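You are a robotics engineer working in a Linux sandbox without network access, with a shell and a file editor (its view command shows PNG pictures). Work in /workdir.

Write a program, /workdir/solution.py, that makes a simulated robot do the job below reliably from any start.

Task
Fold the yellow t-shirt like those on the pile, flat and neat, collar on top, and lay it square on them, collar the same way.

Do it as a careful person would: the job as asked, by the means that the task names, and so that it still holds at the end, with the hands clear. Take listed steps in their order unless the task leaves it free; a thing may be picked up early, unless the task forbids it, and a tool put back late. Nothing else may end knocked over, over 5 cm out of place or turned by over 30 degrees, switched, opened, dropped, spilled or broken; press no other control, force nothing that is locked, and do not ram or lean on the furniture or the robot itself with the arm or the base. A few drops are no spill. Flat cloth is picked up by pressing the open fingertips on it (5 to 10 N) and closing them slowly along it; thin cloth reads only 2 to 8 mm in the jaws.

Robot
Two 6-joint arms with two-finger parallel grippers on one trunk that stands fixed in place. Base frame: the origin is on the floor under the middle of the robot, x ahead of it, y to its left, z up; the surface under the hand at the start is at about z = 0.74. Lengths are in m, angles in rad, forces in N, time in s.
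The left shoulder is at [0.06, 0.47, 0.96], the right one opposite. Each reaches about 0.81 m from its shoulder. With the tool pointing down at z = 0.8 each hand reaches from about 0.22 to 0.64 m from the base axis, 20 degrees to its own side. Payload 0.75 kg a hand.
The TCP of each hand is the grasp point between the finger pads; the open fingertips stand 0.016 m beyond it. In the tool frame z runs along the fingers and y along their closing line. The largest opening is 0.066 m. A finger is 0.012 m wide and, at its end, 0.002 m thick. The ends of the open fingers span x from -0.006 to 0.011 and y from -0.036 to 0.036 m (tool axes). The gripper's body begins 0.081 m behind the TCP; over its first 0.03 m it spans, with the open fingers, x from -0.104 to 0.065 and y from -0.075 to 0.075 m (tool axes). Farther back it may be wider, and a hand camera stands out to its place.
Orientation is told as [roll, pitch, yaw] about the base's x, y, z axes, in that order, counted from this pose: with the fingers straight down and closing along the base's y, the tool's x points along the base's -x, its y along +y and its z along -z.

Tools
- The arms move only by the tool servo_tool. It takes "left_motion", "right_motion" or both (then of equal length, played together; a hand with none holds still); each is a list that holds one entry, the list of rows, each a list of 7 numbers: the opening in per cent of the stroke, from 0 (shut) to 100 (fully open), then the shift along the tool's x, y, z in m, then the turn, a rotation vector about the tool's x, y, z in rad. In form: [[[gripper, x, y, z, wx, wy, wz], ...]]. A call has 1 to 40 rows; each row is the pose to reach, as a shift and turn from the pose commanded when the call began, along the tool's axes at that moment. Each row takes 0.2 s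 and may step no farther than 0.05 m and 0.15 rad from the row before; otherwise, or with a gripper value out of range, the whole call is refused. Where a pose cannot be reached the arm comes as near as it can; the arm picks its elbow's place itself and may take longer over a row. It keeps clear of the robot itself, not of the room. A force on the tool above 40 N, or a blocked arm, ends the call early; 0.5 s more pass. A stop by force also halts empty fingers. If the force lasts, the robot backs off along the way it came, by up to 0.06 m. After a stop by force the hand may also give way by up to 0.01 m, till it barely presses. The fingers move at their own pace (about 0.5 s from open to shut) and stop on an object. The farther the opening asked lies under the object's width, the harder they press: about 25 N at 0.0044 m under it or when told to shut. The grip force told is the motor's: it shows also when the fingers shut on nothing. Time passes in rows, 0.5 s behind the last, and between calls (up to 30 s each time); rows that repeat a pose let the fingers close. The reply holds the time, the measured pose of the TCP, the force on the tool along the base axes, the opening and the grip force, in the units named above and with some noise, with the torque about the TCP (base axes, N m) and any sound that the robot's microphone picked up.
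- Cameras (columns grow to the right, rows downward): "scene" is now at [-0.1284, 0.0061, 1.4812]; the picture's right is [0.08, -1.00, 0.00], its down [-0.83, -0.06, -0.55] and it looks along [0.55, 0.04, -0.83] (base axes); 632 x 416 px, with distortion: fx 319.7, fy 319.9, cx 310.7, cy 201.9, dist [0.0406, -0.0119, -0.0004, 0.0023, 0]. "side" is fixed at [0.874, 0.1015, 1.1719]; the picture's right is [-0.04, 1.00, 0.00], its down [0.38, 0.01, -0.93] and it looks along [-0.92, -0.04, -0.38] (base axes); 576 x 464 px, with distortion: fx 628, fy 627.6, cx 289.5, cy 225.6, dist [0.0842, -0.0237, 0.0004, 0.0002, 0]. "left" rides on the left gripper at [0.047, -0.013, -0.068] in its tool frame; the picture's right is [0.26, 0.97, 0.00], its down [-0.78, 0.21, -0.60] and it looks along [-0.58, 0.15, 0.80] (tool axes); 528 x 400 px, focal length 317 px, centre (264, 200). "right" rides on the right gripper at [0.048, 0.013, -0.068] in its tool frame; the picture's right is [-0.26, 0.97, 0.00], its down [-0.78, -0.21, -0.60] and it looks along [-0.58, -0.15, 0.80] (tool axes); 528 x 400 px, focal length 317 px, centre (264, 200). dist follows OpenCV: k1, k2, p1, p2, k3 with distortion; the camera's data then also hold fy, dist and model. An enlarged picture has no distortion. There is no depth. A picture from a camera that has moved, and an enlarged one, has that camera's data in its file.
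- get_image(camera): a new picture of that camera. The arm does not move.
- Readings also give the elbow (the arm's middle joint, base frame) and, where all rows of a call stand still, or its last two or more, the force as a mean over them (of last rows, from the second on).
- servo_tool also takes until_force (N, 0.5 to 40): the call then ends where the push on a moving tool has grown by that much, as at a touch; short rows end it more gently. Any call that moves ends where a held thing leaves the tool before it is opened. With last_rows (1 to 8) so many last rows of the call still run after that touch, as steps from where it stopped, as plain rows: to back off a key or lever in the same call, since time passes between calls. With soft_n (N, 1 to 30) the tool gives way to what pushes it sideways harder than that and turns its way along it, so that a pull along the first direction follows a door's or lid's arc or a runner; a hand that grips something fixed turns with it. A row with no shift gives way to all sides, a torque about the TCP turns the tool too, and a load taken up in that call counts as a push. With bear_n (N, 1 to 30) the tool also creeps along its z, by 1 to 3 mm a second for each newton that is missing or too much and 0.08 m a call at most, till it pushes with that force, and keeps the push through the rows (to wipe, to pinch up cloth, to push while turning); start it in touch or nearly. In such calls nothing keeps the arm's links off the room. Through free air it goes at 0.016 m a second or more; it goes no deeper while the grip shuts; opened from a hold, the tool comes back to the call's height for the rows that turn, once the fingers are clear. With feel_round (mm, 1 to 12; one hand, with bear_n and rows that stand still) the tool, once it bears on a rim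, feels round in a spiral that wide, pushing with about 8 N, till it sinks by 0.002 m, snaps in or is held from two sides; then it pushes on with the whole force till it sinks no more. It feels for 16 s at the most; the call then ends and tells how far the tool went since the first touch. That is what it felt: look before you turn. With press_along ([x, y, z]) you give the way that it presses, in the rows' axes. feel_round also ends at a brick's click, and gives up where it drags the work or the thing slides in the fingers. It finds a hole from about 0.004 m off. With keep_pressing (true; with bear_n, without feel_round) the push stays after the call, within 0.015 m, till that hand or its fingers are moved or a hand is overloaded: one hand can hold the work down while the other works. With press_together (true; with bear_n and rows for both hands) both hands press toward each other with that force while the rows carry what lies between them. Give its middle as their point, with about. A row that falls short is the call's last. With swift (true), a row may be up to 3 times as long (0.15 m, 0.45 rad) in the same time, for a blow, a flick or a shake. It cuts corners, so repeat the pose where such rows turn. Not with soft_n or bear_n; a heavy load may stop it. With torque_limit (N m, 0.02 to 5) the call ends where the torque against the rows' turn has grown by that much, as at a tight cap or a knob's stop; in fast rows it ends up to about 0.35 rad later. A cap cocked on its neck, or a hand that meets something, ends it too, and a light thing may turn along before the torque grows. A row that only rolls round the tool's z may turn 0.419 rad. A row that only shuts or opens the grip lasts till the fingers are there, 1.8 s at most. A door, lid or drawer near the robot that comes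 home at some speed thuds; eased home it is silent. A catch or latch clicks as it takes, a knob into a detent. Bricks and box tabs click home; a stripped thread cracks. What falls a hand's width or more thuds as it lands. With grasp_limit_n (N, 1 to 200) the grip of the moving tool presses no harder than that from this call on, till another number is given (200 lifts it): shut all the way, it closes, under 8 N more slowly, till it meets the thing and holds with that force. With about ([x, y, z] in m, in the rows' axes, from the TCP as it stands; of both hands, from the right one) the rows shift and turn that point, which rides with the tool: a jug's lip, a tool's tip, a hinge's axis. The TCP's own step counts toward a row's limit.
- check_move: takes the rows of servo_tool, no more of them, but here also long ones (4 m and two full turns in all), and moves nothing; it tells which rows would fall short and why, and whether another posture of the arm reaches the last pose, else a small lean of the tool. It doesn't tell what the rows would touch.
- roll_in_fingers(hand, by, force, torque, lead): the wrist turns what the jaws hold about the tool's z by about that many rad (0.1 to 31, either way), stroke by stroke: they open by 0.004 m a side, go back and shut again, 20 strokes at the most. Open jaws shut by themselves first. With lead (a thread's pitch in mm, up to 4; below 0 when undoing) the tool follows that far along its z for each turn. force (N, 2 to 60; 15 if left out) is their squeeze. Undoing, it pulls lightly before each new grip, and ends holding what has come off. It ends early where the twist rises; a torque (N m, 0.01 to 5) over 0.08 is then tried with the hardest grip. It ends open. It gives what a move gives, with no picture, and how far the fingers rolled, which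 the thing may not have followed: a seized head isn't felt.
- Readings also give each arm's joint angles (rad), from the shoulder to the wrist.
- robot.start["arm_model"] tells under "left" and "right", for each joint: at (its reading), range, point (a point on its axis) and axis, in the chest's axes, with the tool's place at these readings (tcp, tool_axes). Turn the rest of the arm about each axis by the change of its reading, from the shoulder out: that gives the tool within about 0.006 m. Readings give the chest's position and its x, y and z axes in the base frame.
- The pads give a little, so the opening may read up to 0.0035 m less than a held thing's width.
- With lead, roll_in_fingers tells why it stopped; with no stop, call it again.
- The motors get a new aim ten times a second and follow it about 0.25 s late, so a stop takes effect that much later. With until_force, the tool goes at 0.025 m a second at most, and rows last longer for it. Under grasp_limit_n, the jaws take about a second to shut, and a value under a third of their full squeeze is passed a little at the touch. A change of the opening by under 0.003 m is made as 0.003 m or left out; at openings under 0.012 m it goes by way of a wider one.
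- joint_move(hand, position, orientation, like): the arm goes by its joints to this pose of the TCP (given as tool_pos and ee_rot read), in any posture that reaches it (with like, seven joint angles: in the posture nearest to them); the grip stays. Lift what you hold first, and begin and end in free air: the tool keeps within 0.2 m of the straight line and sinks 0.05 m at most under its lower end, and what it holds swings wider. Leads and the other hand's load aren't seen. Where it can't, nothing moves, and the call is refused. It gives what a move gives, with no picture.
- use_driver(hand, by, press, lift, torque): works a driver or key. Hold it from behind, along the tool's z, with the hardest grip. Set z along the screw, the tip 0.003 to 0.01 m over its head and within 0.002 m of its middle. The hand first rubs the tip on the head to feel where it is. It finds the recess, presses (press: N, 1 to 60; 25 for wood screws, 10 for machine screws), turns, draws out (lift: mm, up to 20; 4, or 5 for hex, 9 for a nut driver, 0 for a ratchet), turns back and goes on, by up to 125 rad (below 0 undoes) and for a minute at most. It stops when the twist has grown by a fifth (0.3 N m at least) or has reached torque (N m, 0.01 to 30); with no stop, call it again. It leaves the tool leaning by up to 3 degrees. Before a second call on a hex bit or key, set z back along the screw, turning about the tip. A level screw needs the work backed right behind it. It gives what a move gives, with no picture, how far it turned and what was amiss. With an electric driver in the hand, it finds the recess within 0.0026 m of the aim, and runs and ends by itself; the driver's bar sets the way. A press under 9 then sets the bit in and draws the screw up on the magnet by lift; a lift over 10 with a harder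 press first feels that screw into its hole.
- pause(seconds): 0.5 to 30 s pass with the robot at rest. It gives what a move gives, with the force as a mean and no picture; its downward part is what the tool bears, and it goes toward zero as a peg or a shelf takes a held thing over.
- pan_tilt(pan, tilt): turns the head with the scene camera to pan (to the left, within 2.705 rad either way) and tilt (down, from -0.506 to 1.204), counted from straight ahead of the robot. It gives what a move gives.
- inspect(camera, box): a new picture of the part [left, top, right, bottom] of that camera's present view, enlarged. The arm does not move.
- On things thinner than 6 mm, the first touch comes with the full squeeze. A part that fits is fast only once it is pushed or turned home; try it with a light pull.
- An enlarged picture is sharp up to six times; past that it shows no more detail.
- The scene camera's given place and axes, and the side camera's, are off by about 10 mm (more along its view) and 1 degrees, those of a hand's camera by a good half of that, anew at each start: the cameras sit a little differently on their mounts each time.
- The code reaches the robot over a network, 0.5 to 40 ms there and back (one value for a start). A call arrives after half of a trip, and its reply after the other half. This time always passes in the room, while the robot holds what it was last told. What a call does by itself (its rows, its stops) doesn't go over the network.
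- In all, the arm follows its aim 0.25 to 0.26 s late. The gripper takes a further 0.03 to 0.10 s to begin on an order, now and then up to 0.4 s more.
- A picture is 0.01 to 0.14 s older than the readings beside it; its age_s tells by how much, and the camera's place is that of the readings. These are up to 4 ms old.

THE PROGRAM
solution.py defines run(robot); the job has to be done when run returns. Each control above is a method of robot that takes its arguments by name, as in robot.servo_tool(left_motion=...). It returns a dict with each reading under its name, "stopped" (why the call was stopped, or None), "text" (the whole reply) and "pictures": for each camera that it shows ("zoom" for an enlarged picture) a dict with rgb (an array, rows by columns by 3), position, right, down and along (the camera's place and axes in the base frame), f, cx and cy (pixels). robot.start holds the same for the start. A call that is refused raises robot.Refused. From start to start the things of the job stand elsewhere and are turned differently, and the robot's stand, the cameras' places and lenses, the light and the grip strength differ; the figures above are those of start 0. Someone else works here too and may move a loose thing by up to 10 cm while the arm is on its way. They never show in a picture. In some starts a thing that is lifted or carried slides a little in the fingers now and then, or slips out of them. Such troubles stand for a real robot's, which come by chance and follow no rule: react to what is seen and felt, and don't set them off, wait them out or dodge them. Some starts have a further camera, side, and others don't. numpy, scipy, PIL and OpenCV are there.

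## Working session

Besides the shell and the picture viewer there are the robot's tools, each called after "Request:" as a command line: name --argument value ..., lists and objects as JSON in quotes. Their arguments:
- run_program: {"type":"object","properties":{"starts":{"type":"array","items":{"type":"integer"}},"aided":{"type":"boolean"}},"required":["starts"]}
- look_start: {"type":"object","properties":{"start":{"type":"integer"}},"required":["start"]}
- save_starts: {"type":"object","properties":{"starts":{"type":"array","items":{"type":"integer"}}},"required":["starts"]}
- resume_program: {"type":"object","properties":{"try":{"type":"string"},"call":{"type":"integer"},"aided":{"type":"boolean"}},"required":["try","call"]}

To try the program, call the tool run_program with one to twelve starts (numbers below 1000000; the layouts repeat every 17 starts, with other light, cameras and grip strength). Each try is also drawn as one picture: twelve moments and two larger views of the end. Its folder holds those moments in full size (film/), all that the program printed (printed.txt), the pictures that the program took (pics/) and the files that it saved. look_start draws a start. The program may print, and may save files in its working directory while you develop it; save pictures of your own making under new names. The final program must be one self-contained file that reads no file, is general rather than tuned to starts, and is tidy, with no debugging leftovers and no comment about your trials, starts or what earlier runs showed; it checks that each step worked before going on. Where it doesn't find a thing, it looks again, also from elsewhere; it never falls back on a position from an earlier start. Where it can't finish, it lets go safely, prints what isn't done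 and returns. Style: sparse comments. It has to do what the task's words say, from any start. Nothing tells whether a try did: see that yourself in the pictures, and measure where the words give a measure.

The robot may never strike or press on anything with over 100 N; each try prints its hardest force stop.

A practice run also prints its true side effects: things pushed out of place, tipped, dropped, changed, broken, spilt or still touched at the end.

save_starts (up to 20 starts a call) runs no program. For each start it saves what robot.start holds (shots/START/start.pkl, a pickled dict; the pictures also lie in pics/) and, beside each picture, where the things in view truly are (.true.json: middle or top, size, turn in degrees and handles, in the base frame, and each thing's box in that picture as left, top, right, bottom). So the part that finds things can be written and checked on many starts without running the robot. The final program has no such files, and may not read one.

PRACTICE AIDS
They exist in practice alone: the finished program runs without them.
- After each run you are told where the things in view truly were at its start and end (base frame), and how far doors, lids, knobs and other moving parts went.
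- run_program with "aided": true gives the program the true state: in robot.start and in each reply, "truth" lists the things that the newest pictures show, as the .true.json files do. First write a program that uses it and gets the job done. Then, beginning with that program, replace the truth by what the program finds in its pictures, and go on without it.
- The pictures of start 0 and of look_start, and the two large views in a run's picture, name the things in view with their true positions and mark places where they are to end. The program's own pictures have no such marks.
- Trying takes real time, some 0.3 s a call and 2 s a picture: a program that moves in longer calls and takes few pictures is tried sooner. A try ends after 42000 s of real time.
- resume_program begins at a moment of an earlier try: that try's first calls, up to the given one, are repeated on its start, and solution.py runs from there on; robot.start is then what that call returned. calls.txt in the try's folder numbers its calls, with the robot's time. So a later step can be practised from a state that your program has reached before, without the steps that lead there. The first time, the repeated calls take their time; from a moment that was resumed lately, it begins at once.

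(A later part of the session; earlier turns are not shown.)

```bash
cd /workdir/dev; cat act.py
```

```text
UP = A(0, 0, 1)
PARK = {'left': A(0.29, 0.42, 1.08), 'right': A(0.29, -0.5, 1.08)}
TILT = 0.9


class Setback(Exception):
    """A step has not worked."""


def low_pose(h, xy, z, R):
    """Pose with the fingertips at xy and z, or as little higher as keeps the gripper clear."""
    for rise in np.arange(0, 0.1, 0.003):
        p = lift(xy, z + rise) - 0.016 * in_reach(h, lift(xy, z + rise + 0.012), R)[:, 2]
        lean = in_reach(h, p, R)
        if (p + BODY[:8] @ lean.T)[:, 2].min() > TABLE + 0.018 and platform_gap(p, lean) > -0.008:
            break
    return p, lean


def sag(h, p, force):
    """How far the arm gives way to an upward force."""
    return force * np.linalg.norm(p[:2] - A(0.06, 0.47 * SIDE[h])) ** 2 / 300


class Hands:
    """Picking up, carrying and laying down cloth."""

    def __init__(self, robot):
        self.robot = robot
        self.arms = Arms(robot)
        self.yaw = {h: 0.0 for h in HANDS}
        self.held = ()
        self.park(0)
        self.eyes = Eyes(robot)

    def park(self, opening=None, hands=HANDS):
        a = self.arms
        rise = {h: (lift(a.cmd[h][0], max(a.cmd[h][0][2], 0.88)),) for h in hands}
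        a.go([rise, {h: (PARK[h], tool(), opening) for h in hands}], step=0.12, swift=True)

    def calibrate(self):
        a, eyes, seen = self.arms, self.eyes, []
        for x, y in ((0.3, 0.36), (0.58, 0.4), (0.57, 0.2), (0.33, 0.1)):
            a.go({h: (A(x, SIDE[h] * y - (0.1 if h == 'right' else 0), 0.875), tool(), 0) for h in HANDS}, step=0.08, swift=True)
            a.go({h: (a.cmd[h][0] - 0.015 * UP,) for h in HANDS})
            for h in HANDS:
                p, R = a.pose(h)
                cam = eyes.zoom([p + A(0, 0.1, -0.05), p + A(0, -0.1, -0.05), p + 0.12 * UP])
                px, tip = fingertip(cam, p, R), p + R @ A(0.003, 0, 0.016)
                if px is not None and np.linalg.norm(on_plane(cam, px, tip[2]) - tip) < 0.06:
                    seen.append((h, cam, tip, px))
        misfit = eyes.calibrate(seen)
        log('calibration', (misfit * 1000).round(1), (eyes.fix * 1000).round())  #D
        self.park(60)
        eyes.find_table()

    def tip(self, h):
        p, R = self.arms.pose(h)
        return (p + 0.016 * R[:, 2])[:2] + self.eyes.offset(h)

    def lag(self, h):
        return (self.arms.pos(h) - self.arms.cmd[h][0]).clip(-0.02, 0.02)

    def place(self, h, xy, z, R=None):
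        return low_pose(h, xy - self.eyes.offset(h), z, tool(self.yaw[h]) if R is None else R)

    def carry(self, legs, **kw):
        a = self.arms
        if not a.go(legs, **kw):
            st(a, 'STOP')  #D
            raise Setback('a move was stopped')
        if any(a.r[h + '_width'] < 0.0006 for h in self.held):
            st(a, 'LOST')  #D
            raise Setback('the cloth slipped')

    def pinch(self, holds, opening=0.036, z=TABLE, hover=0.04, rise=0.04):
        """holds: hand -> (point, yaw). Presses the open fingertips on the cloth there and shuts them."""
        a = self.arms
        poses = {h: pinch_pose(h, xy - self.eyes.offset(h), yaw, z)[:2] for h, (xy, yaw) in holds.items()}
        self.carry([{h: (p + (hover + 0.07) * UP, R, opening / 0.00066) for h, (p, R) in poses.items()},
                    {**{h: (p + hover * UP,) for h, (p, R) in poses.items()}, 'step': 0.04}], step=0.1, swift=True)
        lag, sink = {h: self.lag(h) for h in poses}, {}
        for h, (p, R) in poses.items():
            self.yaw[h] = heading([R[1, 1], -R[0, 1]])
            self.yaw[h] += 2 * np.pi * round((heading(outward(h, p)) - self.yaw[h]) / (2 * np.pi))
            sink[h] = min(sag(h, p, 7.0), 0.007)
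        self.carry({**{h: (p - lag[h] + (0.003 - 0.5 * sink[h]) * UP,) for h, (p, R) in poses.items()}, 'step': 0.025})
        st(a, 'down', poses)  #D
        level = {h: np.clip(a.pos(h)[2], p[2], p[2] + 0.03) for h, (p, R) in poses.items()}
        ease = {h: np.clip((np.linalg.norm(a.r[h + '_force']) - 12) * 0.0006, 0, 0.008) for h in poses}
        self.held = tuple(h for h in HANDS if h in self.held or h in poses)
        press = {h: lift(a.cmd[h][0], level[h] - lag[h][2] - sink[h] - 0.001 + ease[h]) for h in poses}
        self.shut([{h: (press[h],) for h in poses}], {h: (lift(poses[h][0], level[h] + rise + 0.01),) for h in poses}, press)
        st(a, 'shut %d' % self.mode, poses)  #D

    def shut(self, before, after, at):
        self.mode = np.random.randint(3)  #D
        if self.mode == 0:  #D
            self.carry(before + [{h: (None, None, 0) for h in at}, after])  #D
        elif self.mode == 1:  #D
            self.carry(before + [{h: (at[h] - 0.0012 * UP, None, 0) for h in at}, {h: (at[h],) for h in at},  #D
                                 {h: (at[h] + 0.0012 * UP,) for h in at}, {h: (at[h] + 0.0024 * UP,) for h in at}, after])  #D
        else:  #D
            self.carry(before + [{h: (None, None, 0) for h in at}])  #D
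            st(self.arms, 'closed', at)  #D
            self.carry(after)  #D

    def clasp(self, holds, opening, depth=0.012):
        """holds: hand -> (point on an edge, the edge's heading, height of the ground).

        Slides one finger under the edge and shuts the other on it."""
        a, poses = self.arms, {}
        for h, (xy, yaw, z) in holds.items():
            R, ahead = edge_tool(h, yaw, TILT), lift(way(yaw - SIDE[h] * np.pi / 2), 0)
            up = ahead * np.cos(TILT) + UP * np.sin(TILT)
            poses[h] = lift(xy - self.eyes.offset(h), z) - 0.016 * R[:, 2] + (opening / 2 + 0.002) * up, R, ahead
        self.carry([{h: (p - 0.022 * ahead + 0.13 * UP, R, opening / 0.00066) for h, (p, R, ahead) in poses.items()},
                    {**{h: (p - 0.022 * ahead + 0.035 * UP,) for h, (p, R, ahead) in poses.items()}, 'step': 0.05}], step=0.1, swift=True)
        low = {h: p - self.lag(h) - (0.002 + sag(h, p, 4.0)) * UP for h, (p, R, ahead) in poses.items()}
        self.carry({h: (low[h] - 0.022 * poses[h][2],) for h in poses}, step=0.022)
        st(a, 'clasp down', poses)  #D
        log('   above nominal', {h: round(a.pos(h)[2] - poses[h][0][2], 4) for h in poses})  #D
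        slid = {h: low[h] + (depth + 0.005) * poses[h][2] for h in poses}
        self.carry({h: (slid[h],) for h in poses}, step=0.014)
        st(a, 'slid', poses)  #D
        log('   beyond edge', {h: ((a.pos(h) - poses[h][0]) @ poses[h][2]).round(4) for h in poses})  #D
        shot(self, 'slid')  #D
        self.held = tuple(poses)
        self.shut([], {h: (slid[h] + 0.015 * UP,) for h in poses}, slid)
        st(a, 'clasped %d' % self.mode, poses)  #D

    def unclasp(self, opening=0.05):
        """Opens the upper fingers and draws the lower ones out from under the cloth."""
        a, hands = self.arms, self.held
        self.held = ()
        wide, clear = {}, {}
        for h in hands:
            p, R = a.cmd[h]
            wide[h] = (p + 0.4 * opening * R[:, 1] * np.sign(R[2, 1]), None, opening / 0.00066)
            clear[h] = (wide[h][0] - 0.055 * lift(unit(R[:2, 2]), 0) + 0.004 * UP,)
        a.go([{**wide, 'rows': 3}, {**clear, 'rows': 3}, {h: (clear[h][0] + 0.04 * UP,) for h in hands}])
        self.park(60)

    def let_go(self, opening=60, away=None, hands=None):
        a = self.arms
        hands = hands or self.held or HANDS
        self.held = tuple(h for h in self.held if h not in hands)
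        a.go([{h: (None, None, opening) for h in hands},
              {h: (a.cmd[h][0] + lift((away or {}).get(h, A(0, 0)), 0.04),) for h in hands}])
        self.park(60, hands if self.held else HANDS)

    def set_down(self, goals):
        """Brings the fingertips to goals (hand -> (point, height, rotation)), making up for the arms' lag."""
        self.carry({h: self.place(h, xy - 0.7 * self.lag(h)[:2].clip(-0.012, 0.012), z - 0.004, R) for h, (xy, z, R) in goals.items()}, step=0.02)
        for h, (xy, z, R) in goals.items(): log('   set down', h, 'off', ((self.tip(h) - xy) * 1000).round(), 'z', self.arms.pos(h)[2])  #D

    def pair(self, mid, z, span, turned=0.0):
        across = way(turned + np.pi / 2)
        legs = {}
        for h in HANDS:
            xy = mid + SIDE[h] * span / 2 * across
            out = outward(h, xy)
            R = tool(heading(out) + np.clip(self.yaw[h] + turned - heading(out), -2.0, 2.0), max(0.0, 2.5 * (z - 1.0)) * out)
            legs[h] = self.place(h, xy, z, R) if z < 0.83 else (lift(xy, z) - 0.016 * R[:, 2], R)
        return legs

    def hold_up(self, mid, z, limit):
        """Lifts what both hands hold and draws it taut between them; gives the span."""
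        a = self.arms
        line = self.tip('left') - self.tip('right')
        span = np.linalg.norm(line)
        for h in HANDS:
            self.yaw[h] -= wrap(heading(line) - np.pi / 2)
        self.carry(self.pair(mid, z, span), step=0.07, swift=True)
        while True:
            got = np.linalg.norm(self.tip('left') - self.eyes.offset('left') - self.tip('right') + self.eyes.offset('right'))
            log('   span %.3f got %.3f' % (span, got))  #D
            if span - got > 0.018 or span >= limit - 0.008:
                return got
            span = min(span + 0.035, limit)
            self.carry(self.pair(mid, z, span))


def trail(start, end, top, bottom):
    """Way down for the hand of a hanging cloth, so that the cloth lies out taut from start toward end."""
    return [(start + s * (end - start), bottom + h * (top - bottom)) for s, h in ((0.34, 0.72), (0.66, 0.42), (0.89, 0.16), (1.0, 0.0))]
```

```bash
cd /workdir/dev; cat job.py
```

```text
FOLDED = A(0.229, 0.189)


class Spreader(Hands):
    """From a heap to a shirt that lies flat and face down, its collar toward the robot."""

    def look(self, tag='', z=TABLE + 0.006):
        view = self.eyes.shirt(z)
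        keep(self, view, tag)  #D
        return view

    def end_hold(self, view, h, xy):
        return view.hold(h, xy, self.inset), heading(view.outward(xy))

    def share(self, view, ends):
        """Gives each hand one of two points, or None where they are out of reach."""
        for left, right in (sorted(ends, key=lambda p: -p[1]), sorted(ends, key=lambda p: p[1])):
            hands = {'left': left, 'right': right}
            if left[1] > right[1] - 0.03 and np.linalg.norm(left - right) > 0.21 and \
                    all(np.linalg.norm(view.hold(h, xy) - xy) < 0.05 for h, xy in hands.items()):
                return hands

    def lane(self, outline, most):
        """The smallest shift to the left that keeps this outline off the pile."""
        return next((y for y in np.arange(0.0, most, 0.005) if self.pile.gap(outline + A(0, y)).min() > 0.015), most)

    def draw_out(self, view, point):
        """Hangs the shirt from one point and draws it out to the left; the hand keeps hold."""
        self.pinch({'left': self.end_hold(view, 'left', point)}, hover=0.07)
        start, end = A(0.33, -0.12), A(0.46, min(0.42, self.eyes.left_edge - 0.1))
        R = tool(self.yaw['left'])
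        self.carry([{'left': (lift(start + A(0.03, 0.08), 1.2), R), 'step': 0.08}, {'left': (lift(start, 1.31), R), 'step': 0.06},
                    {'left': (None,), 'rows': 2}] +
                   [{'left': (lift(xy, z), R), 'step': 0.07} for xy, z in trail(start, end, 1.3, TABLE + 0.03)], swift=True)

    def lay_out(self, drop):
        """Stretches the shirt between the hands and lays it down toward the robot."""
        y = self.lane(A([0.27, -0.28], [0.33, -0.26], [0.39, -0.21], [0.45, -0.18], [0.56, -0.17]), 0.12)
        top = TABLE + drop + 0.03
        span = self.hold_up(A(0.53, y + 0.02), top, 0.56) + 0.005
        shot(self, 'held')  #D
        far, near = A(0.62, y), A(0.27, y)
        self.carry([self.pair(far, top - 0.03, span)] + [self.pair(xy, z, span) for xy, z in trail(far, near, top - 0.03, TABLE + 0.008)],
                   step=0.06, swift=True)
        self.ends = [self.tip(h) for h in HANDS]
        self.let_go()

    def front_faces_me(self):
        mid = (self.arms.pos('left') + self.arms.pos('right')) / 2
        chest = mid + np.array([[0, y, z] for y in np.arange(-0.11, 0.11, 0.004) for z in np.arange(-0.36, -0.16, 0.004)])
        cam = self.eyes.whole()
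        u, v = np.round(project(cam, chest)).astype(int).T
        warm, _, _, hue = (m[v, u] for m in colours(cam['rgb'].astype(np.float32)))
        share = np.mean(warm & (hue < np.percentile(hue[warm], 70) - 0.13)) if warm.any() else 0.0
        log('print share', share)  #D
        return share > 0.03

    def lay_by_hem(self, view, corners, may_turn=True):
        """Hangs the shirt by its hem corners and lays it face down, hem away; turns it round first if need be."""
        along = heading(corners['left'] - corners['right'])
        holds = {}
        for h, xy in corners.items():
            yaw = pinch_yaw(h, view.hold(h, xy), along)
            holds[h] = view.hold(h, xy, 0.012, yaw, 0.015), yaw
        log('hem holds', holds)  #D
        self.pinch(holds, opening=0.03)
        y = self.lane(Frame((0.26, 0), np.pi)(RIM * (1, 0.9)), 0.07)
        top = TABLE + 0.44
        span = self.hold_up(A(0.45, y + 0.02), top, 0.3) + 0.004
        front = self.front_faces_me()
        shot(self, 'hem')  #D
        if may_turn and front:
            start, end = A(0.45, 0.2), A(0.39, -0.02)
            legs = [self.pair(start, top, span, 0.5)]
            legs += [self.pair(xy, z, span - 0.01, t) for (xy, z), t in zip(trail(start, end, top - 0.12, TABLE + 0.015), (1.0, 1.45, 1.7, 1.75))]
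            self.carry(legs, step=0.06, swift=True)
            spots = {'left': self.tip('right'), 'right': self.tip('left')}
            self.let_go()
            view = self.look('turned')
            out = unit(spots['left'] - spots['right'])
            corners = {h: view.nearest(spots[h] + 0.04 * SIDE[h] * out + 0.03 * spin(-np.pi / 2) @ out) for h in HANDS}
            return self.lay_by_hem(view, corners, False)
        near, far = A(0.215, y), A(0.668, y)
        self.carry([self.pair(near, top, span), {**self.pair(near, top - 0.01, span), 'rows': 2}] +
                   [self.pair(xy, z, span) for xy, z in trail(near, far, top - 0.01, TABLE + 0.008)], step=0.055, swift=True)
        st(self.arms, 'laid')  #D
        self.let_go(50)

    def hem_corners(self, view):
        match = Match(view, BOTTOM)
        log('hem score', round(match.score, 2))  #D
        if match.score > 0.86:
            return self.share(view, [view.nearest(match.frame(HEM * (1, s) + A(-0.02, 0.02 * s))) for s in (1, -1)])

    def sleeve_ends(self, view):
        match, s = max(((Match(view, TOP & (RIM[:, 1] * s > 0.05)), s) for s in (1, -1)), key=lambda m: m[0].score)
        log('sleeve score', round(match.score, 2))  #D
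        if match.score > 0.84:
            local = match.frame.local(view.edge)
            other = view.edge[np.argmax(local @ A(0.5, -s) - 2 * np.maximum(-0.2 - local[:, 0], 0))]
            return self.share(view, [view.nearest(match.frame(CUFF_TOP * (1, s) + A(0, 0.02 * s))), other])

    def free_corner(self, view):
        """The corner that hung lowest between the last two holds, and how low."""
        depth = (view.edge - self.ends[0]) @ spin(np.pi / 2) @ unit(self.ends[1] - self.ends[0])
        return view.edge[abs(depth).argmax()], abs(depth).max()

    def next_corners(self, view):
        corner, depth = self.free_corner(view)
        ends = [view.nearest(p + 0.04 * unit(p - q)) for p, q in (self.ends, self.ends[::-1])]
        ends.sort(key=lambda p: abs(np.linalg.norm(p - corner) - 0.3))
        if depth > 0.16:
            return self.share(view, [corner, ends[0]]) or self.share(view, [corner, ends[1]])

    def loose_tip(self, view, done):
        tips = [p for _, p, _ in view.tips() if np.linalg.norm(view.hold('left', p) - p) < 0.04] or [view.centre]
        if done[-1:] in (['ends'], ['pair']):
            corner = self.free_corner(view)[0]
            return min(tips, key=lambda p: np.linalg.norm(p - corner))
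        if done[-1:] == ['drawn']:
            tips = sorted(tips, key=lambda p: -np.linalg.norm(p - A(0.46, 0.42)))
            return tips[min(len(tips) - 1, int(done[-2:] == ['drawn'] * 2 and len(done) % 2 == 0))]
        return tips[0]

    def lies_flat(self, view):
        match = Match(view, WHOLE)
        collar = match.fit[YOKE].mean()
        log('whole score', round(match.score, 2), 'yoke', round(collar, 2), match.frame.origin.round(3), round(np.degrees(match.frame.angle)))  #D
        if match.score > 0.6 and abs(match.frame.angle) > 2.9 and view.print.sum() < 100 and match.fit[BOTTOM].mean() > 0.55:
            return match.frame

    def spread(self):
        done, self.inset = [], 0.016
        for _ in range(24):
            view = self.look('state')
            log(done)  #D
            frame = self.lies_flat(view)
            if frame:
                return view, frame
            if time.time() - T0 > 4200: break  #D
            hem = done[-3:] != ['hem'] * 3 and self.hem_corners(view)
            pair = done[-2:] != ['pair'] * 2 and (self.sleeve_ends(view) or done[-1:] == ['ends'] and self.next_corners(view))
            try:
                if hem:
                    self.lay_by_hem(view, hem)
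                    done.append('hem')
                elif pair:
                    self.pinch({h: self.end_hold(view, h, pair[h]) for h in HANDS})
                    self.lay_out(0.42)
                    done.append('pair')
                else:
                    self.draw_out(view, self.loose_tip(view, done))
                    view = self.look('drawn')
                    end = view.farthest(self.tip('left'))
                    length = np.linalg.norm(end - self.tip('left'))
                    log('length', length)  #D
                    if length > 0.385 and np.linalg.norm(view.hold('right', end) - end) < 0.04:
                        self.pinch({'right': self.end_hold(view, 'right', end)})
                        self.lay_out(0.33)
                        done.append('ends')
                    else:
                        self.let_go()
                        done.append('drawn')
                self.inset = 0.016
            except Setback as why:
                log('setback', why)  #D
                self.inset = min(self.inset + 0.008, 0.036)
                self.put_down()
        raise Setback('the shirt would not lie flat')

    def put_down(self):
        a = self.arms
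        holding = [h for h in self.held if a.r[h + '_width'] > 0.0006 and a.cmd[h][0][2] > 0.87]
        if holding:
            a.go({h: self.place(h, A(0.38, 0.1 + 0.17 * SIDE[h]), TABLE + 0.06, tool()) for h in holding}, step=0.07, swift=True)
        self.let_go()


class Job(Spreader):
    def __init__(self, robot):
        super().__init__(robot)
        self.calibrate()
        self.pile = self.eyes.pile(0.78)
        log('pile', self.pile.frame.origin, np.degrees(self.pile.frame.angle), self.pile.size)  #D

    def flap(self, view, frame, h, first):
        """Where the hand takes what sticks out on its side and where it lays it, or None."""
        s, half = -SIDE[h], FOLDED[1] / 2
        u, v = (frame.local(view.edge) * (1, s)).T
        log('   profile', h, [round(v[abs(u - k) < 0.025].max(initial=0), 3) for k in np.arange(-0.025, -0.42, -0.05)])  #D
        if v.max() < half + 0.02:
            return None
        if first and v.max() < 0.22:
            outer = (abs(u + 0.22) < 0.015) & (v > 0)
        else:
            outer = (v > v.max() - 0.3 * (v.max() - half)) & (abs(u - u[v.argmax()]) < 0.08)
        want = frame(A(u[outer].mean(), s * v[outer].max()))
        yaw = pinch_yaw(h, view.hold(h, want), frame.angle + np.pi / 2)
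        xy = view.hold(h, want, 0.01, yaw, 0.015)
        u, v = frame.local(xy) * (1, s)
        return (xy, yaw), frame(A(u, s * min(2 * half - v + 0.012, half - 0.015)))

    def fold_sides(self, view, frame):
        for first in (True, False, False):
            plans = {h: self.flap(view, frame, h, first) for h in HANDS}
            plans = {h: plan for h, plan in plans.items() if plan}
            log('flaps', plans)  #D
            if not plans:
                break
            try:
                self.pinch({h: hold for h, (hold, goal) in plans.items()}, opening=0.03, rise=0.004)
                for h, ((start, _), goal) in plans.items():
                    height = 0.25 * np.linalg.norm(goal - start) + 0.012
                    self.carry([{h: self.place(h, start + t * (goal - start), TABLE + 0.02 + up * height)}
                                for t, up in ((0.2, 0.75), (0.5, 1.0), (0.8, 0.7), (0.96, 0.25))], step=0.035)
                    self.set_down({h: (goal, TABLE + 0.014, None)})
                    self.let_go(45, {h: 0.02 * unit(goal - start)}, (h,))
            except Setback as why:
                log('setback', why)  #D
                self.let_go()
            view = self.look('sides')
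        return view

    def fold_half(self, view, frame):
        """Takes the strip by its shoulders and lays them on the hem."""
        u, v = frame.local(view.edge).T
        station = min(np.median(u[(abs(abs(v) - 0.075) < 0.01) & (u > -0.1)]) - 0.024, frame.local(A(0.288, frame.origin[1]))[0])
        near = abs(u - station) < 0.01
        edges = {h: frame(A(station, -SIDE[h] * (-SIDE[h] * v[near]).max())) for h in HANDS}
        yaw = wrap(frame.angle + np.pi)
        log('half', station, edges)  #D
        rolling = VARIANT % 4 != 2
        if rolling:
            self.clasp({h: (edges[h], yaw, TABLE) for h in HANDS}, 0.05)

            def grip(h, t):
                return edge_tool(h, yaw + 0.15 * SIDE[h] * t, TILT + 0.1 * t + 0.4 * np.sin(np.pi * t), 2.75 * SIDE[h] * t)
        else:
            for h in HANDS:
                self.pinch({h: (view.hold(h, frame(A(0.03, -SIDE[h] * 0.12)), 0.011, 0.0, 0.015), 0.0)}, opening=0.03, rise=0.015)
                self.carry({h: self.place(h, self.tip(h), TABLE + 0.03, edge_tool(h, yaw, 0.65))}, swift=True)

            def grip(h, t):
                return edge_tool(h, yaw, 0.65)
        starts = {h: self.tip(h) for h in HANDS}
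        back = -way(frame.angle)
        self.carry([{**{h: self.place(h, starts[h] + x * back, TABLE + z, grip(h, t)) for h in HANDS}, 'spin': 0.25}
                    for x, z, t in ((0.01, 0.07, 0.1), (0.02, 0.13, 0.25), (0.02, 0.18, 0.42))], step=0.04, swift=True)
        shot(self, 'raised')  #D
        view = self.look('raised')
        u, v = frame.local(view.edge).T
        end = np.percentile(u[(abs(v) < 0.06) & (u < u.min() + 0.04)], 30)
        rim = v[u < end + 0.05]
        goal = frame(A(end - 0.004 + (0.024 if rolling else 0.0), (rim.min() + rim.max()) / 2))
        mid = (starts['left'] + starts['right']) / 2
        log('hem end', end, 'goal', goal, 'from', mid)  #D
        self.carry([{**{h: self.place(h, starts[h] + x * (goal - mid), TABLE + z, grip(h, t)) for h in HANDS}, 'spin': 0.25}
                    for x, z, t in ((0.35, 0.185, 0.55), (0.65, 0.155, 0.72), (0.88, 0.1, 0.9), (0.98, 0.06, 1.0))], step=0.035, swift=True)
        self.set_down({h: (starts[h] + goal - mid, TABLE + 0.032, grip(h, 1.0)) for h in HANDS})
        st(self.arms, 'landed')  #D
        shot(self, 'landed')  #D
        if rolling:
            self.unclasp(0.04)
        else:
            self.let_go(45, {h: 0.02 * back for h in HANDS})

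    def bundle(self, about, z):
        view = self.look('bundle', z)
        frame, size = rectangle(view.mask & hull(biggest(opened(view.yellow, 2))), about)
        log('bundle', frame.origin.round(3), round(np.degrees(frame.angle)), size.round(3), 'on pile', self.pile.frame.local(frame.origin).round(3), round(np.degrees(wrap(frame.angle - self.pile.frame.angle))))  #D
        shot(self, 'bundle')  #D
        return view, frame, size

    def tow(self, view, frame, size, station, goal, ground, height):
        """Clasps the folded shirt's right edge and draws it to the frame goal; gives the heading it should have."""
        u, v = frame.local(view.edge).T
        edge = A(station, max(v[abs(u - station) < 0.01].min(), -size[1] / 2 - 0.01))
        self.clasp({'right': (frame(edge), frame.angle, ground)}, 0.062)
        hold = frame.local(self.tip('right'))
        cost, frames = tow_path(frame, hold, goal)
        log('tow', hold, 'cost', round(cost, 2), 'to', round(np.degrees(frames[-1].angle)), 'want', round(np.degrees(goal.angle)), 'tip', frame.local(self.tip('right')))  #D
        z = self.pile.z

        def grip(f):
            return edge_tool('right', max(f.angle, heading(outward('right', f(hold))) - 0.95), TILT + 0.1)
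        legs = [{'right': self.place('right', f(hold), z + 0.025 + height * np.clip(np.linalg.norm(f(hold) - goal(hold)) / 0.1 - 0.2, 0, 1),
                                     grip(f))} for f in frames[2::2]]
        if np.linalg.norm(frame(hold) - goal(hold)) < 0.12:
            legs = legs[1::2]
        self.carry(legs[:len(legs) * 3 // 5], step=0.03)
        shot(self, 'towing')  #D
        self.carry(legs[len(legs) * 3 // 5:], step=0.03)
        self.set_down({'right': (goal(hold), z + 0.016, grip(frames[-1]))})
        shot(self, 'towed')  #D
        self.unclasp()
        return frames[-1].angle

    def stack(self, about):
        pile = self.pile = self.eyes.pile(0.78)
        view, frame, size = self.bundle(about, TABLE + 0.015)
        target = pile.frame
        stations = np.linspace(0.03 - size[0] / 2, size[0] / 2 - 0.045, 12)
        station = min(stations, key=lambda u: tow_path(frame, A(u, 0.032 - size[1] / 2), target)[0] + 0.3 * (VARIANT % 3 == 0 and abs(u) < 0.045))
        about = self.tow(view, frame, size, station, target, TABLE, (0.02, 0.05)[VARIANT % 2])
        for _ in range(2):
            view, frame, size = self.bundle(about, pile.z + 0.012)
            miss = np.linalg.norm(frame(BOX * size) - target(BOX * size), axis=1).max()
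            options = [(tow_path(frame, A(u, 0.032 - size[1] / 2), target)[0], u) for u in np.linspace(0.03 - size[0] / 2, size[0] / 2 - 0.045, 8)
                       if target.local(frame(A(u, -size[1] / 2)))[1] > 0.012 - FOLDED[1] / 2]
            log('miss', round(miss, 3), options)  #D
            if miss < 0.018 or not options or time.time() - T0 > 8000:
                return
            station = min(options)[1]
            on_pile = pile.gap(frame(A(station, -size[1] / 2 - 0.02))) < 0.015
            about = self.tow(view, frame, size, station, target, pile.z + 0.002 if on_pile else TABLE, 0.01)
        self.bundle(about, pile.z + 0.012)  #D


def run(robot):
    global VARIANT
    VARIANT = layout(robot)
    job = Job(robot)
    try:
        view, frame = job.spread()
        view = job.fold_sides(view, frame)
        job.fold_half(view, frame)
        job.stack(wrap(frame.angle + np.pi))
    except Setback as why:
        log('FAILED', why)  #D
        job.put_down()
        job.look('failed')
```

Request:
run_program --starts '[0,2,3,4,5,6,7,9,10,11,13,16]' --aided true

```text
start 0: the program ran to its end; ended at 131 s after 108 calls; force stops 0; side effects: none; picture: runs/011_start0/film.png
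truly, at the start (base frame, m): yellow t-shirt middle [0.356, 0.144, 0.768], its own corners (two of the hem, then the upper outer ends) [[0.292, 0.159, 0.742], [0.325, 0.073, 0.742], [0.356, 0.047, 0.741], [0.308, 0.224, 0.741]], the middle of its top edge [0.456, 0.128, 0.742], 20% lying open; folded white t-shirt middle [0.507, -0.398, 0.771], turned -103.0 degrees; folded green t-shirt middle [0.505, -0.396, 0.75], turned -106.0 degrees
truly, at the end (base frame, m): yellow t-shirt middle [0.429, -0.043, 0.75], its own corners (two of the hem, then the upper outer ends) [[0.566, 0.15, 0.751], [0.608, -0.012, 0.75], [0.5, -0.145, 0.757], [0.259, 0.068, 0.743]], the middle of its top edge [0.293, -0.144, 0.742], 65% lying open; folded white t-shirt middle [0.507, -0.398, 0.771], turned -103.0 degrees; folded green t-shirt middle [0.505, -0.396, 0.75], turned -106.0 degrees

start 2: the program ran to its end; ended at 190 s after 167 calls; force stops 2, the hardest at 43 N; side effects: none; picture: runs/011_start2/film.png
truly, at the start (base frame, m): yellow t-shirt middle [0.432, 0.026, 0.768], its own corners (two of the hem, then the upper outer ends) [[0.381, 0.067, 0.742], [0.372, -0.024, 0.742], [0.389, -0.061, 0.741], [0.424, 0.119, 0.741]], the middle of its top edge [0.515, -0.033, 0.742], 21% lying open; folded white t-shirt middle [0.43, -0.359, 0.771], turned -68.0 degrees; folded green t-shirt middle [0.428, -0.356, 0.75], turned -70.0 degrees
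truly, at the end (base frame, m): yellow t-shirt middle [0.553, -0.017, 0.755], its own corners (two of the hem, then the upper outer ends) [[0.62, 0.056, 0.748], [0.627, -0.073, 0.747], [0.544, -0.122, 0.759], [0.54, 0.04, 0.765]], the middle of its top edge [0.69, -0.004, 0.746], 30% lying open; folded white t-shirt middle [0.43, -0.359, 0.771], turned -68.0 degrees; folded green t-shirt middle [0.428, -0.356, 0.75], turned -70.0 degrees

start 3: the program ran to its end; ended at 132 s after 120 calls; force stops 1, the hardest at 40 N; side effects: none; picture: runs/011_start3/film.png
truly, at the start (base frame, m): yellow t-shirt middle [0.407, 0.064, 0.768], its own corners (two of the hem, then the upper outer ends) [[0.342, 0.072, 0.742], [0.383, -0.01, 0.742], [0.417, -0.032, 0.741], [0.351, 0.139, 0.741]], the middle of its top edge [0.508, 0.058, 0.742], 20% lying open; folded white t-shirt middle [0.476, -0.321, 0.771], turned -75.0 degrees; folded green t-shirt middle [0.475, -0.312, 0.75], turned -78.0 degrees
truly, at the end (base frame, m): yellow t-shirt middle [0.471, -0.008, 0.751], its own corners (two of the hem, then the upper outer ends) [[0.663, 0.086, 0.756], [0.637, -0.157, 0.747], [0.389, -0.049, 0.755], [0.415, 0.026, 0.755]], the middle of its top edge [0.282, -0.026, 0.742], 52% lying open; folded white t-shirt middle [0.476, -0.321, 0.771], turned -75.0 degrees; folded green t-shirt middle [0.475, -0.312, 0.75], turned -78.0 degrees

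start 4: the program ran to its end; ended at 143 s after 128 calls; force stops 2, the hardest at 40 N; side effects: none; picture: runs/011_start4/film.png
truly, at the start (base frame, m): yellow t-shirt middle [0.335, 0.037, 0.768], its own corners (two of the hem, then the upper outer ends) [[0.276, 0.066, 0.742], [0.288, -0.025, 0.742], [0.313, -0.057, 0.741], [0.307, 0.126, 0.741]], the middle of its top edge [0.429, -0.002, 0.742], 20% lying open; folded white t-shirt middle [0.412, -0.398, 0.771], turned -75.0 degrees; folded green t-shirt middle [0.411, -0.389, 0.75], turned -77.0 degrees
truly, at the end (base frame, m): yellow t-shirt middle [0.47, -0.005, 0.752], its own corners (two of the hem, then the upper outer ends) [[0.657, 0.056, 0.754], [0.638, -0.07, 0.762], [0.436, -0.034, 0.764], [0.407, 0.053, 0.756]], the middle of its top edge [0.282, 0.004, 0.742], 46% lying open; folded white t-shirt middle [0.412, -0.398, 0.771], turned -75.0 degrees; folded green t-shirt middle [0.411, -0.389, 0.75], turned -77.0 degrees

start 5: the program ran to its end; ended at 122 s after 113 calls; force stops 1, the hardest at 40 N; side effects: none; picture: runs/011_start5/film.png
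truly, at the start (base frame, m): yellow t-shirt middle [0.369, -0.013, 0.768], its own corners (two of the hem, then the upper outer ends) [[0.304, -0.004, 0.742], [0.344, -0.087, 0.742], [0.378, -0.11, 0.741], [0.314, 0.062, 0.741]], the middle of its top edge [0.47, -0.02, 0.742], 21% lying open; folded white t-shirt middle [0.395, -0.503, 0.771], turned -105.0 degrees; folded green t-shirt middle [0.393, -0.5, 0.75], turned -107.0 degrees
truly, at the end (base frame, m): yellow t-shirt middle [0.457, -0.004, 0.749], its own corners (two of the hem, then the upper outer ends) [[0.673, 0.131, 0.757], [0.632, -0.159, 0.742], [0.378, -0.04, 0.762], [0.395, 0.0, 0.753]], the middle of its top edge [0.262, -0.015, 0.742], 54% lying open; folded white t-shirt middle [0.395, -0.503, 0.771], turned -105.0 degrees; folded green t-shirt middle [0.393, -0.5, 0.75], turned -107.0 degrees

start 6: the program ran to its end; ended at 161 s after 156 calls; force stops 2, the hardest at 40 N; side effects: none; picture: runs/011_start6/film.png
truly, at the start (base frame, m): yellow t-shirt middle [0.37, 0.004, 0.768], its own corners (two of the hem, then the upper outer ends) [[0.32, 0.046, 0.742], [0.31, -0.045, 0.742], [0.326, -0.082, 0.741], [0.364, 0.097, 0.741]], the middle of its top edge [0.452, -0.056, 0.742], 21% lying open; folded white t-shirt middle [0.399, -0.386, 0.771], turned -114.0 degrees; folded green t-shirt middle [0.397, -0.377, 0.75], turned -116.0 degrees
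truly, at the end (base frame, m): yellow t-shirt middle [0.534, -0.007, 0.753], its own corners (two of the hem, then the upper outer ends) [[0.606, 0.095, 0.745], [0.599, -0.119, 0.749], [0.505, -0.073, 0.764], [0.528, 0.104, 0.777]], the middle of its top edge [0.675, -0.006, 0.742], 34% lying open; folded white t-shirt middle [0.399, -0.386, 0.771], turned -114.0 degrees; folded green t-shirt middle [0.397, -0.377, 0.75], turned -116.0 degrees

start 7: the program ran to its end; ended at 130 s after 122 calls; force stops 0; side effects: none; picture: runs/011_start7/film.png
truly, at the start (base frame, m): yellow t-shirt middle [0.435, 0.064, 0.768], its own corners (two of the hem, then the upper outer ends) [[0.379, 0.098, 0.742], [0.384, 0.006, 0.742], [0.407, -0.028, 0.741], [0.413, 0.155, 0.741]], the middle of its top edge [0.527, 0.02, 0.742], 21% lying open; folded white t-shirt middle [0.394, -0.471, 0.771], turned -113.0 degrees; folded green t-shirt middle [0.392, -0.462, 0.75], turned -115.0 degrees
truly, at the end (base frame, m): yellow t-shirt middle [0.451, 0.228, 0.758], its own corners (two of the hem, then the upper outer ends) [[0.434, 0.12, 0.749], [0.455, 0.057, 0.764], [0.34, 0.159, 0.749], [0.393, 0.302, 0.754]], the middle of its top edge [0.439, 0.391, 0.745], 34% lying open; folded white t-shirt middle [0.394, -0.471, 0.771], turned -113.0 degrees; folded green t-shirt middle [0.392, -0.462, 0.75], turned -115.0 degrees

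start 9: the program ran to its end; ended at 151 s after 126 calls; force stops 2, the hardest at 41 N; side effects: none; picture: runs/011_start9/film.png
truly, at the start (base frame, m): yellow t-shirt middle [0.437, 0.112, 0.768], its own corners (two of the hem, then the upper outer ends) [[0.377, 0.139, 0.742], [0.393, 0.048, 0.742], [0.42, 0.017, 0.741], [0.404, 0.2, 0.741]], the middle of its top edge [0.533, 0.079, 0.742], 20% lying open; folded white t-shirt middle [0.387, -0.295, 0.771], turned -65.0 degrees; folded green t-shirt middle [0.384, -0.294, 0.75], turned -68.0 degrees
truly, at the end (base frame, m): yellow t-shirt middle [0.463, 0.039, 0.751], its own corners (two of the hem, then the upper outer ends) [[0.646, 0.101, 0.757], [0.624, -0.035, 0.773], [0.422, 0.002, 0.772], [0.396, 0.097, 0.757]], the middle of its top edge [0.278, 0.047, 0.742], 44% lying open; folded white t-shirt middle [0.387, -0.295, 0.771], turned -65.0 degrees; folded green t-shirt middle [0.384, -0.294, 0.75], turned -68.0 degrees

start 10: the program ran to its end; ended at 124 s after 117 calls; force stops 0; side effects: none; picture: runs/011_start10/film.png
truly, at the start (base frame, m): yellow t-shirt middle [0.408, 0.106, 0.768], its own corners (two of the hem, then the upper outer ends) [[0.343, 0.097, 0.742], [0.405, 0.028, 0.742], [0.444, 0.016, 0.741], [0.335, 0.163, 0.741]], the middle of its top edge [0.508, 0.127, 0.742], 21% lying open; folded white t-shirt middle [0.506, -0.365, 0.771], turned -82.0 degrees; folded green t-shirt middle [0.506, -0.356, 0.75], turned -84.0 degrees
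truly, at the end (base frame, m): yellow t-shirt middle [0.457, -0.026, 0.746], its own corners (two of the hem, then the upper outer ends) [[0.683, 0.075, 0.749], [0.666, -0.164, 0.747], [0.384, -0.209, 0.741], [0.39, -0.056, 0.772]], the middle of its top edge [0.261, 0.008, 0.742], 70% lying open; folded green t-shirt middle [0.506, -0.356, 0.75], turned -84.0 degrees; folded white t-shirt middle [0.506, -0.365, 0.771], turned -82.0 degrees

start 11: the program ran to its end; ended at 144 s after 127 calls; force stops 1, the hardest at 40 N; side effects: none; picture: runs/011_start11/film.png
truly, at the start (base frame, m): yellow t-shirt middle [0.479, 0.067, 0.768], its own corners (two of the hem, then the upper outer ends) [[0.414, 0.077, 0.742], [0.453, -0.006, 0.742], [0.486, -0.029, 0.741], [0.425, 0.144, 0.741]], the middle of its top edge [0.58, 0.058, 0.742], 20% lying open; folded white t-shirt middle [0.467, -0.392, 0.771], turned -119.0 degrees; folded green t-shirt middle [0.465, -0.384, 0.75], turned -121.0 degrees
truly, at the end (base frame, m): yellow t-shirt middle [0.467, 0.004, 0.752], its own corners (two of the hem, then the upper outer ends) [[0.656, 0.081, 0.764], [0.617, -0.042, 0.762], [0.441, -0.027, 0.772], [0.415, 0.054, 0.749]], the middle of its top edge [0.28, 0.015, 0.742], 43% lying open; folded white t-shirt middle [0.467, -0.392, 0.771], turned -119.0 degrees; folded green t-shirt middle [0.465, -0.384, 0.75], turned -121.0 degrees

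start 13: the program ran to its end; ended at 111 s after 107 calls; force stops 1, the hardest at 40 N; side effects: none; picture: runs/011_start13/film.png
truly, at the start (base frame, m): yellow t-shirt middle [0.43, 0.149, 0.768], its own corners (two of the hem, then the upper outer ends) [[0.367, 0.166, 0.742], [0.397, 0.079, 0.742], [0.427, 0.052, 0.741], [0.385, 0.231, 0.741]], the middle of its top edge [0.53, 0.13, 0.742], 20% lying open; folded white t-shirt middle [0.503, -0.381, 0.771], turned -113.0 degrees; folded green t-shirt middle [0.501, -0.372, 0.75], turned -115.0 degrees
truly, at the end (base frame, m): yellow t-shirt middle [0.459, 0.005, 0.749], its own corners (two of the hem, then the upper outer ends) [[0.682, 0.064, 0.759], [0.618, -0.041, 0.765], [0.389, -0.014, 0.756], [0.4, 0.021, 0.754]], the middle of its top edge [0.265, -0.005, 0.742], 49% lying open; folded white t-shirt middle [0.503, -0.381, 0.771], turned -113.0 degrees; folded green t-shirt middle [0.501, -0.372, 0.75], turned -115.0 degrees

start 16: the program ran to its end; ended at 142 s after 127 calls; force stops 1, the hardest at 40 N; side effects: none; picture: runs/011_start16/film.png
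truly, at the start (base frame, m): yellow t-shirt middle [0.478, 0.121, 0.768], its own corners (two of the hem, then the upper outer ends) [[0.421, 0.152, 0.742], [0.43, 0.061, 0.742], [0.453, 0.028, 0.741], [0.453, 0.211, 0.741]], the middle of its top edge [0.571, 0.08, 0.742], 20% lying open; folded white t-shirt middle [0.46, -0.297, 0.771], turned -101.0 degrees; folded green t-shirt middle [0.459, -0.297, 0.75], turned -103.0 degrees
truly, at the end (base frame, m): yellow t-shirt middle [0.462, 0.072, 0.75], its own corners (two of the hem, then the upper outer ends) [[0.654, 0.13, 0.757], [0.663, -0.048, 0.748], [0.38, 0.051, 0.753], [0.403, 0.137, 0.767]], the middle of its top edge [0.268, 0.075, 0.742], 49% lying open; folded white t-shirt middle [0.46, -0.297, 0.771], turned -101.0 degrees; folded green t-shirt middle [0.459, -0.297, 0.75], turned -103.0 degrees
```

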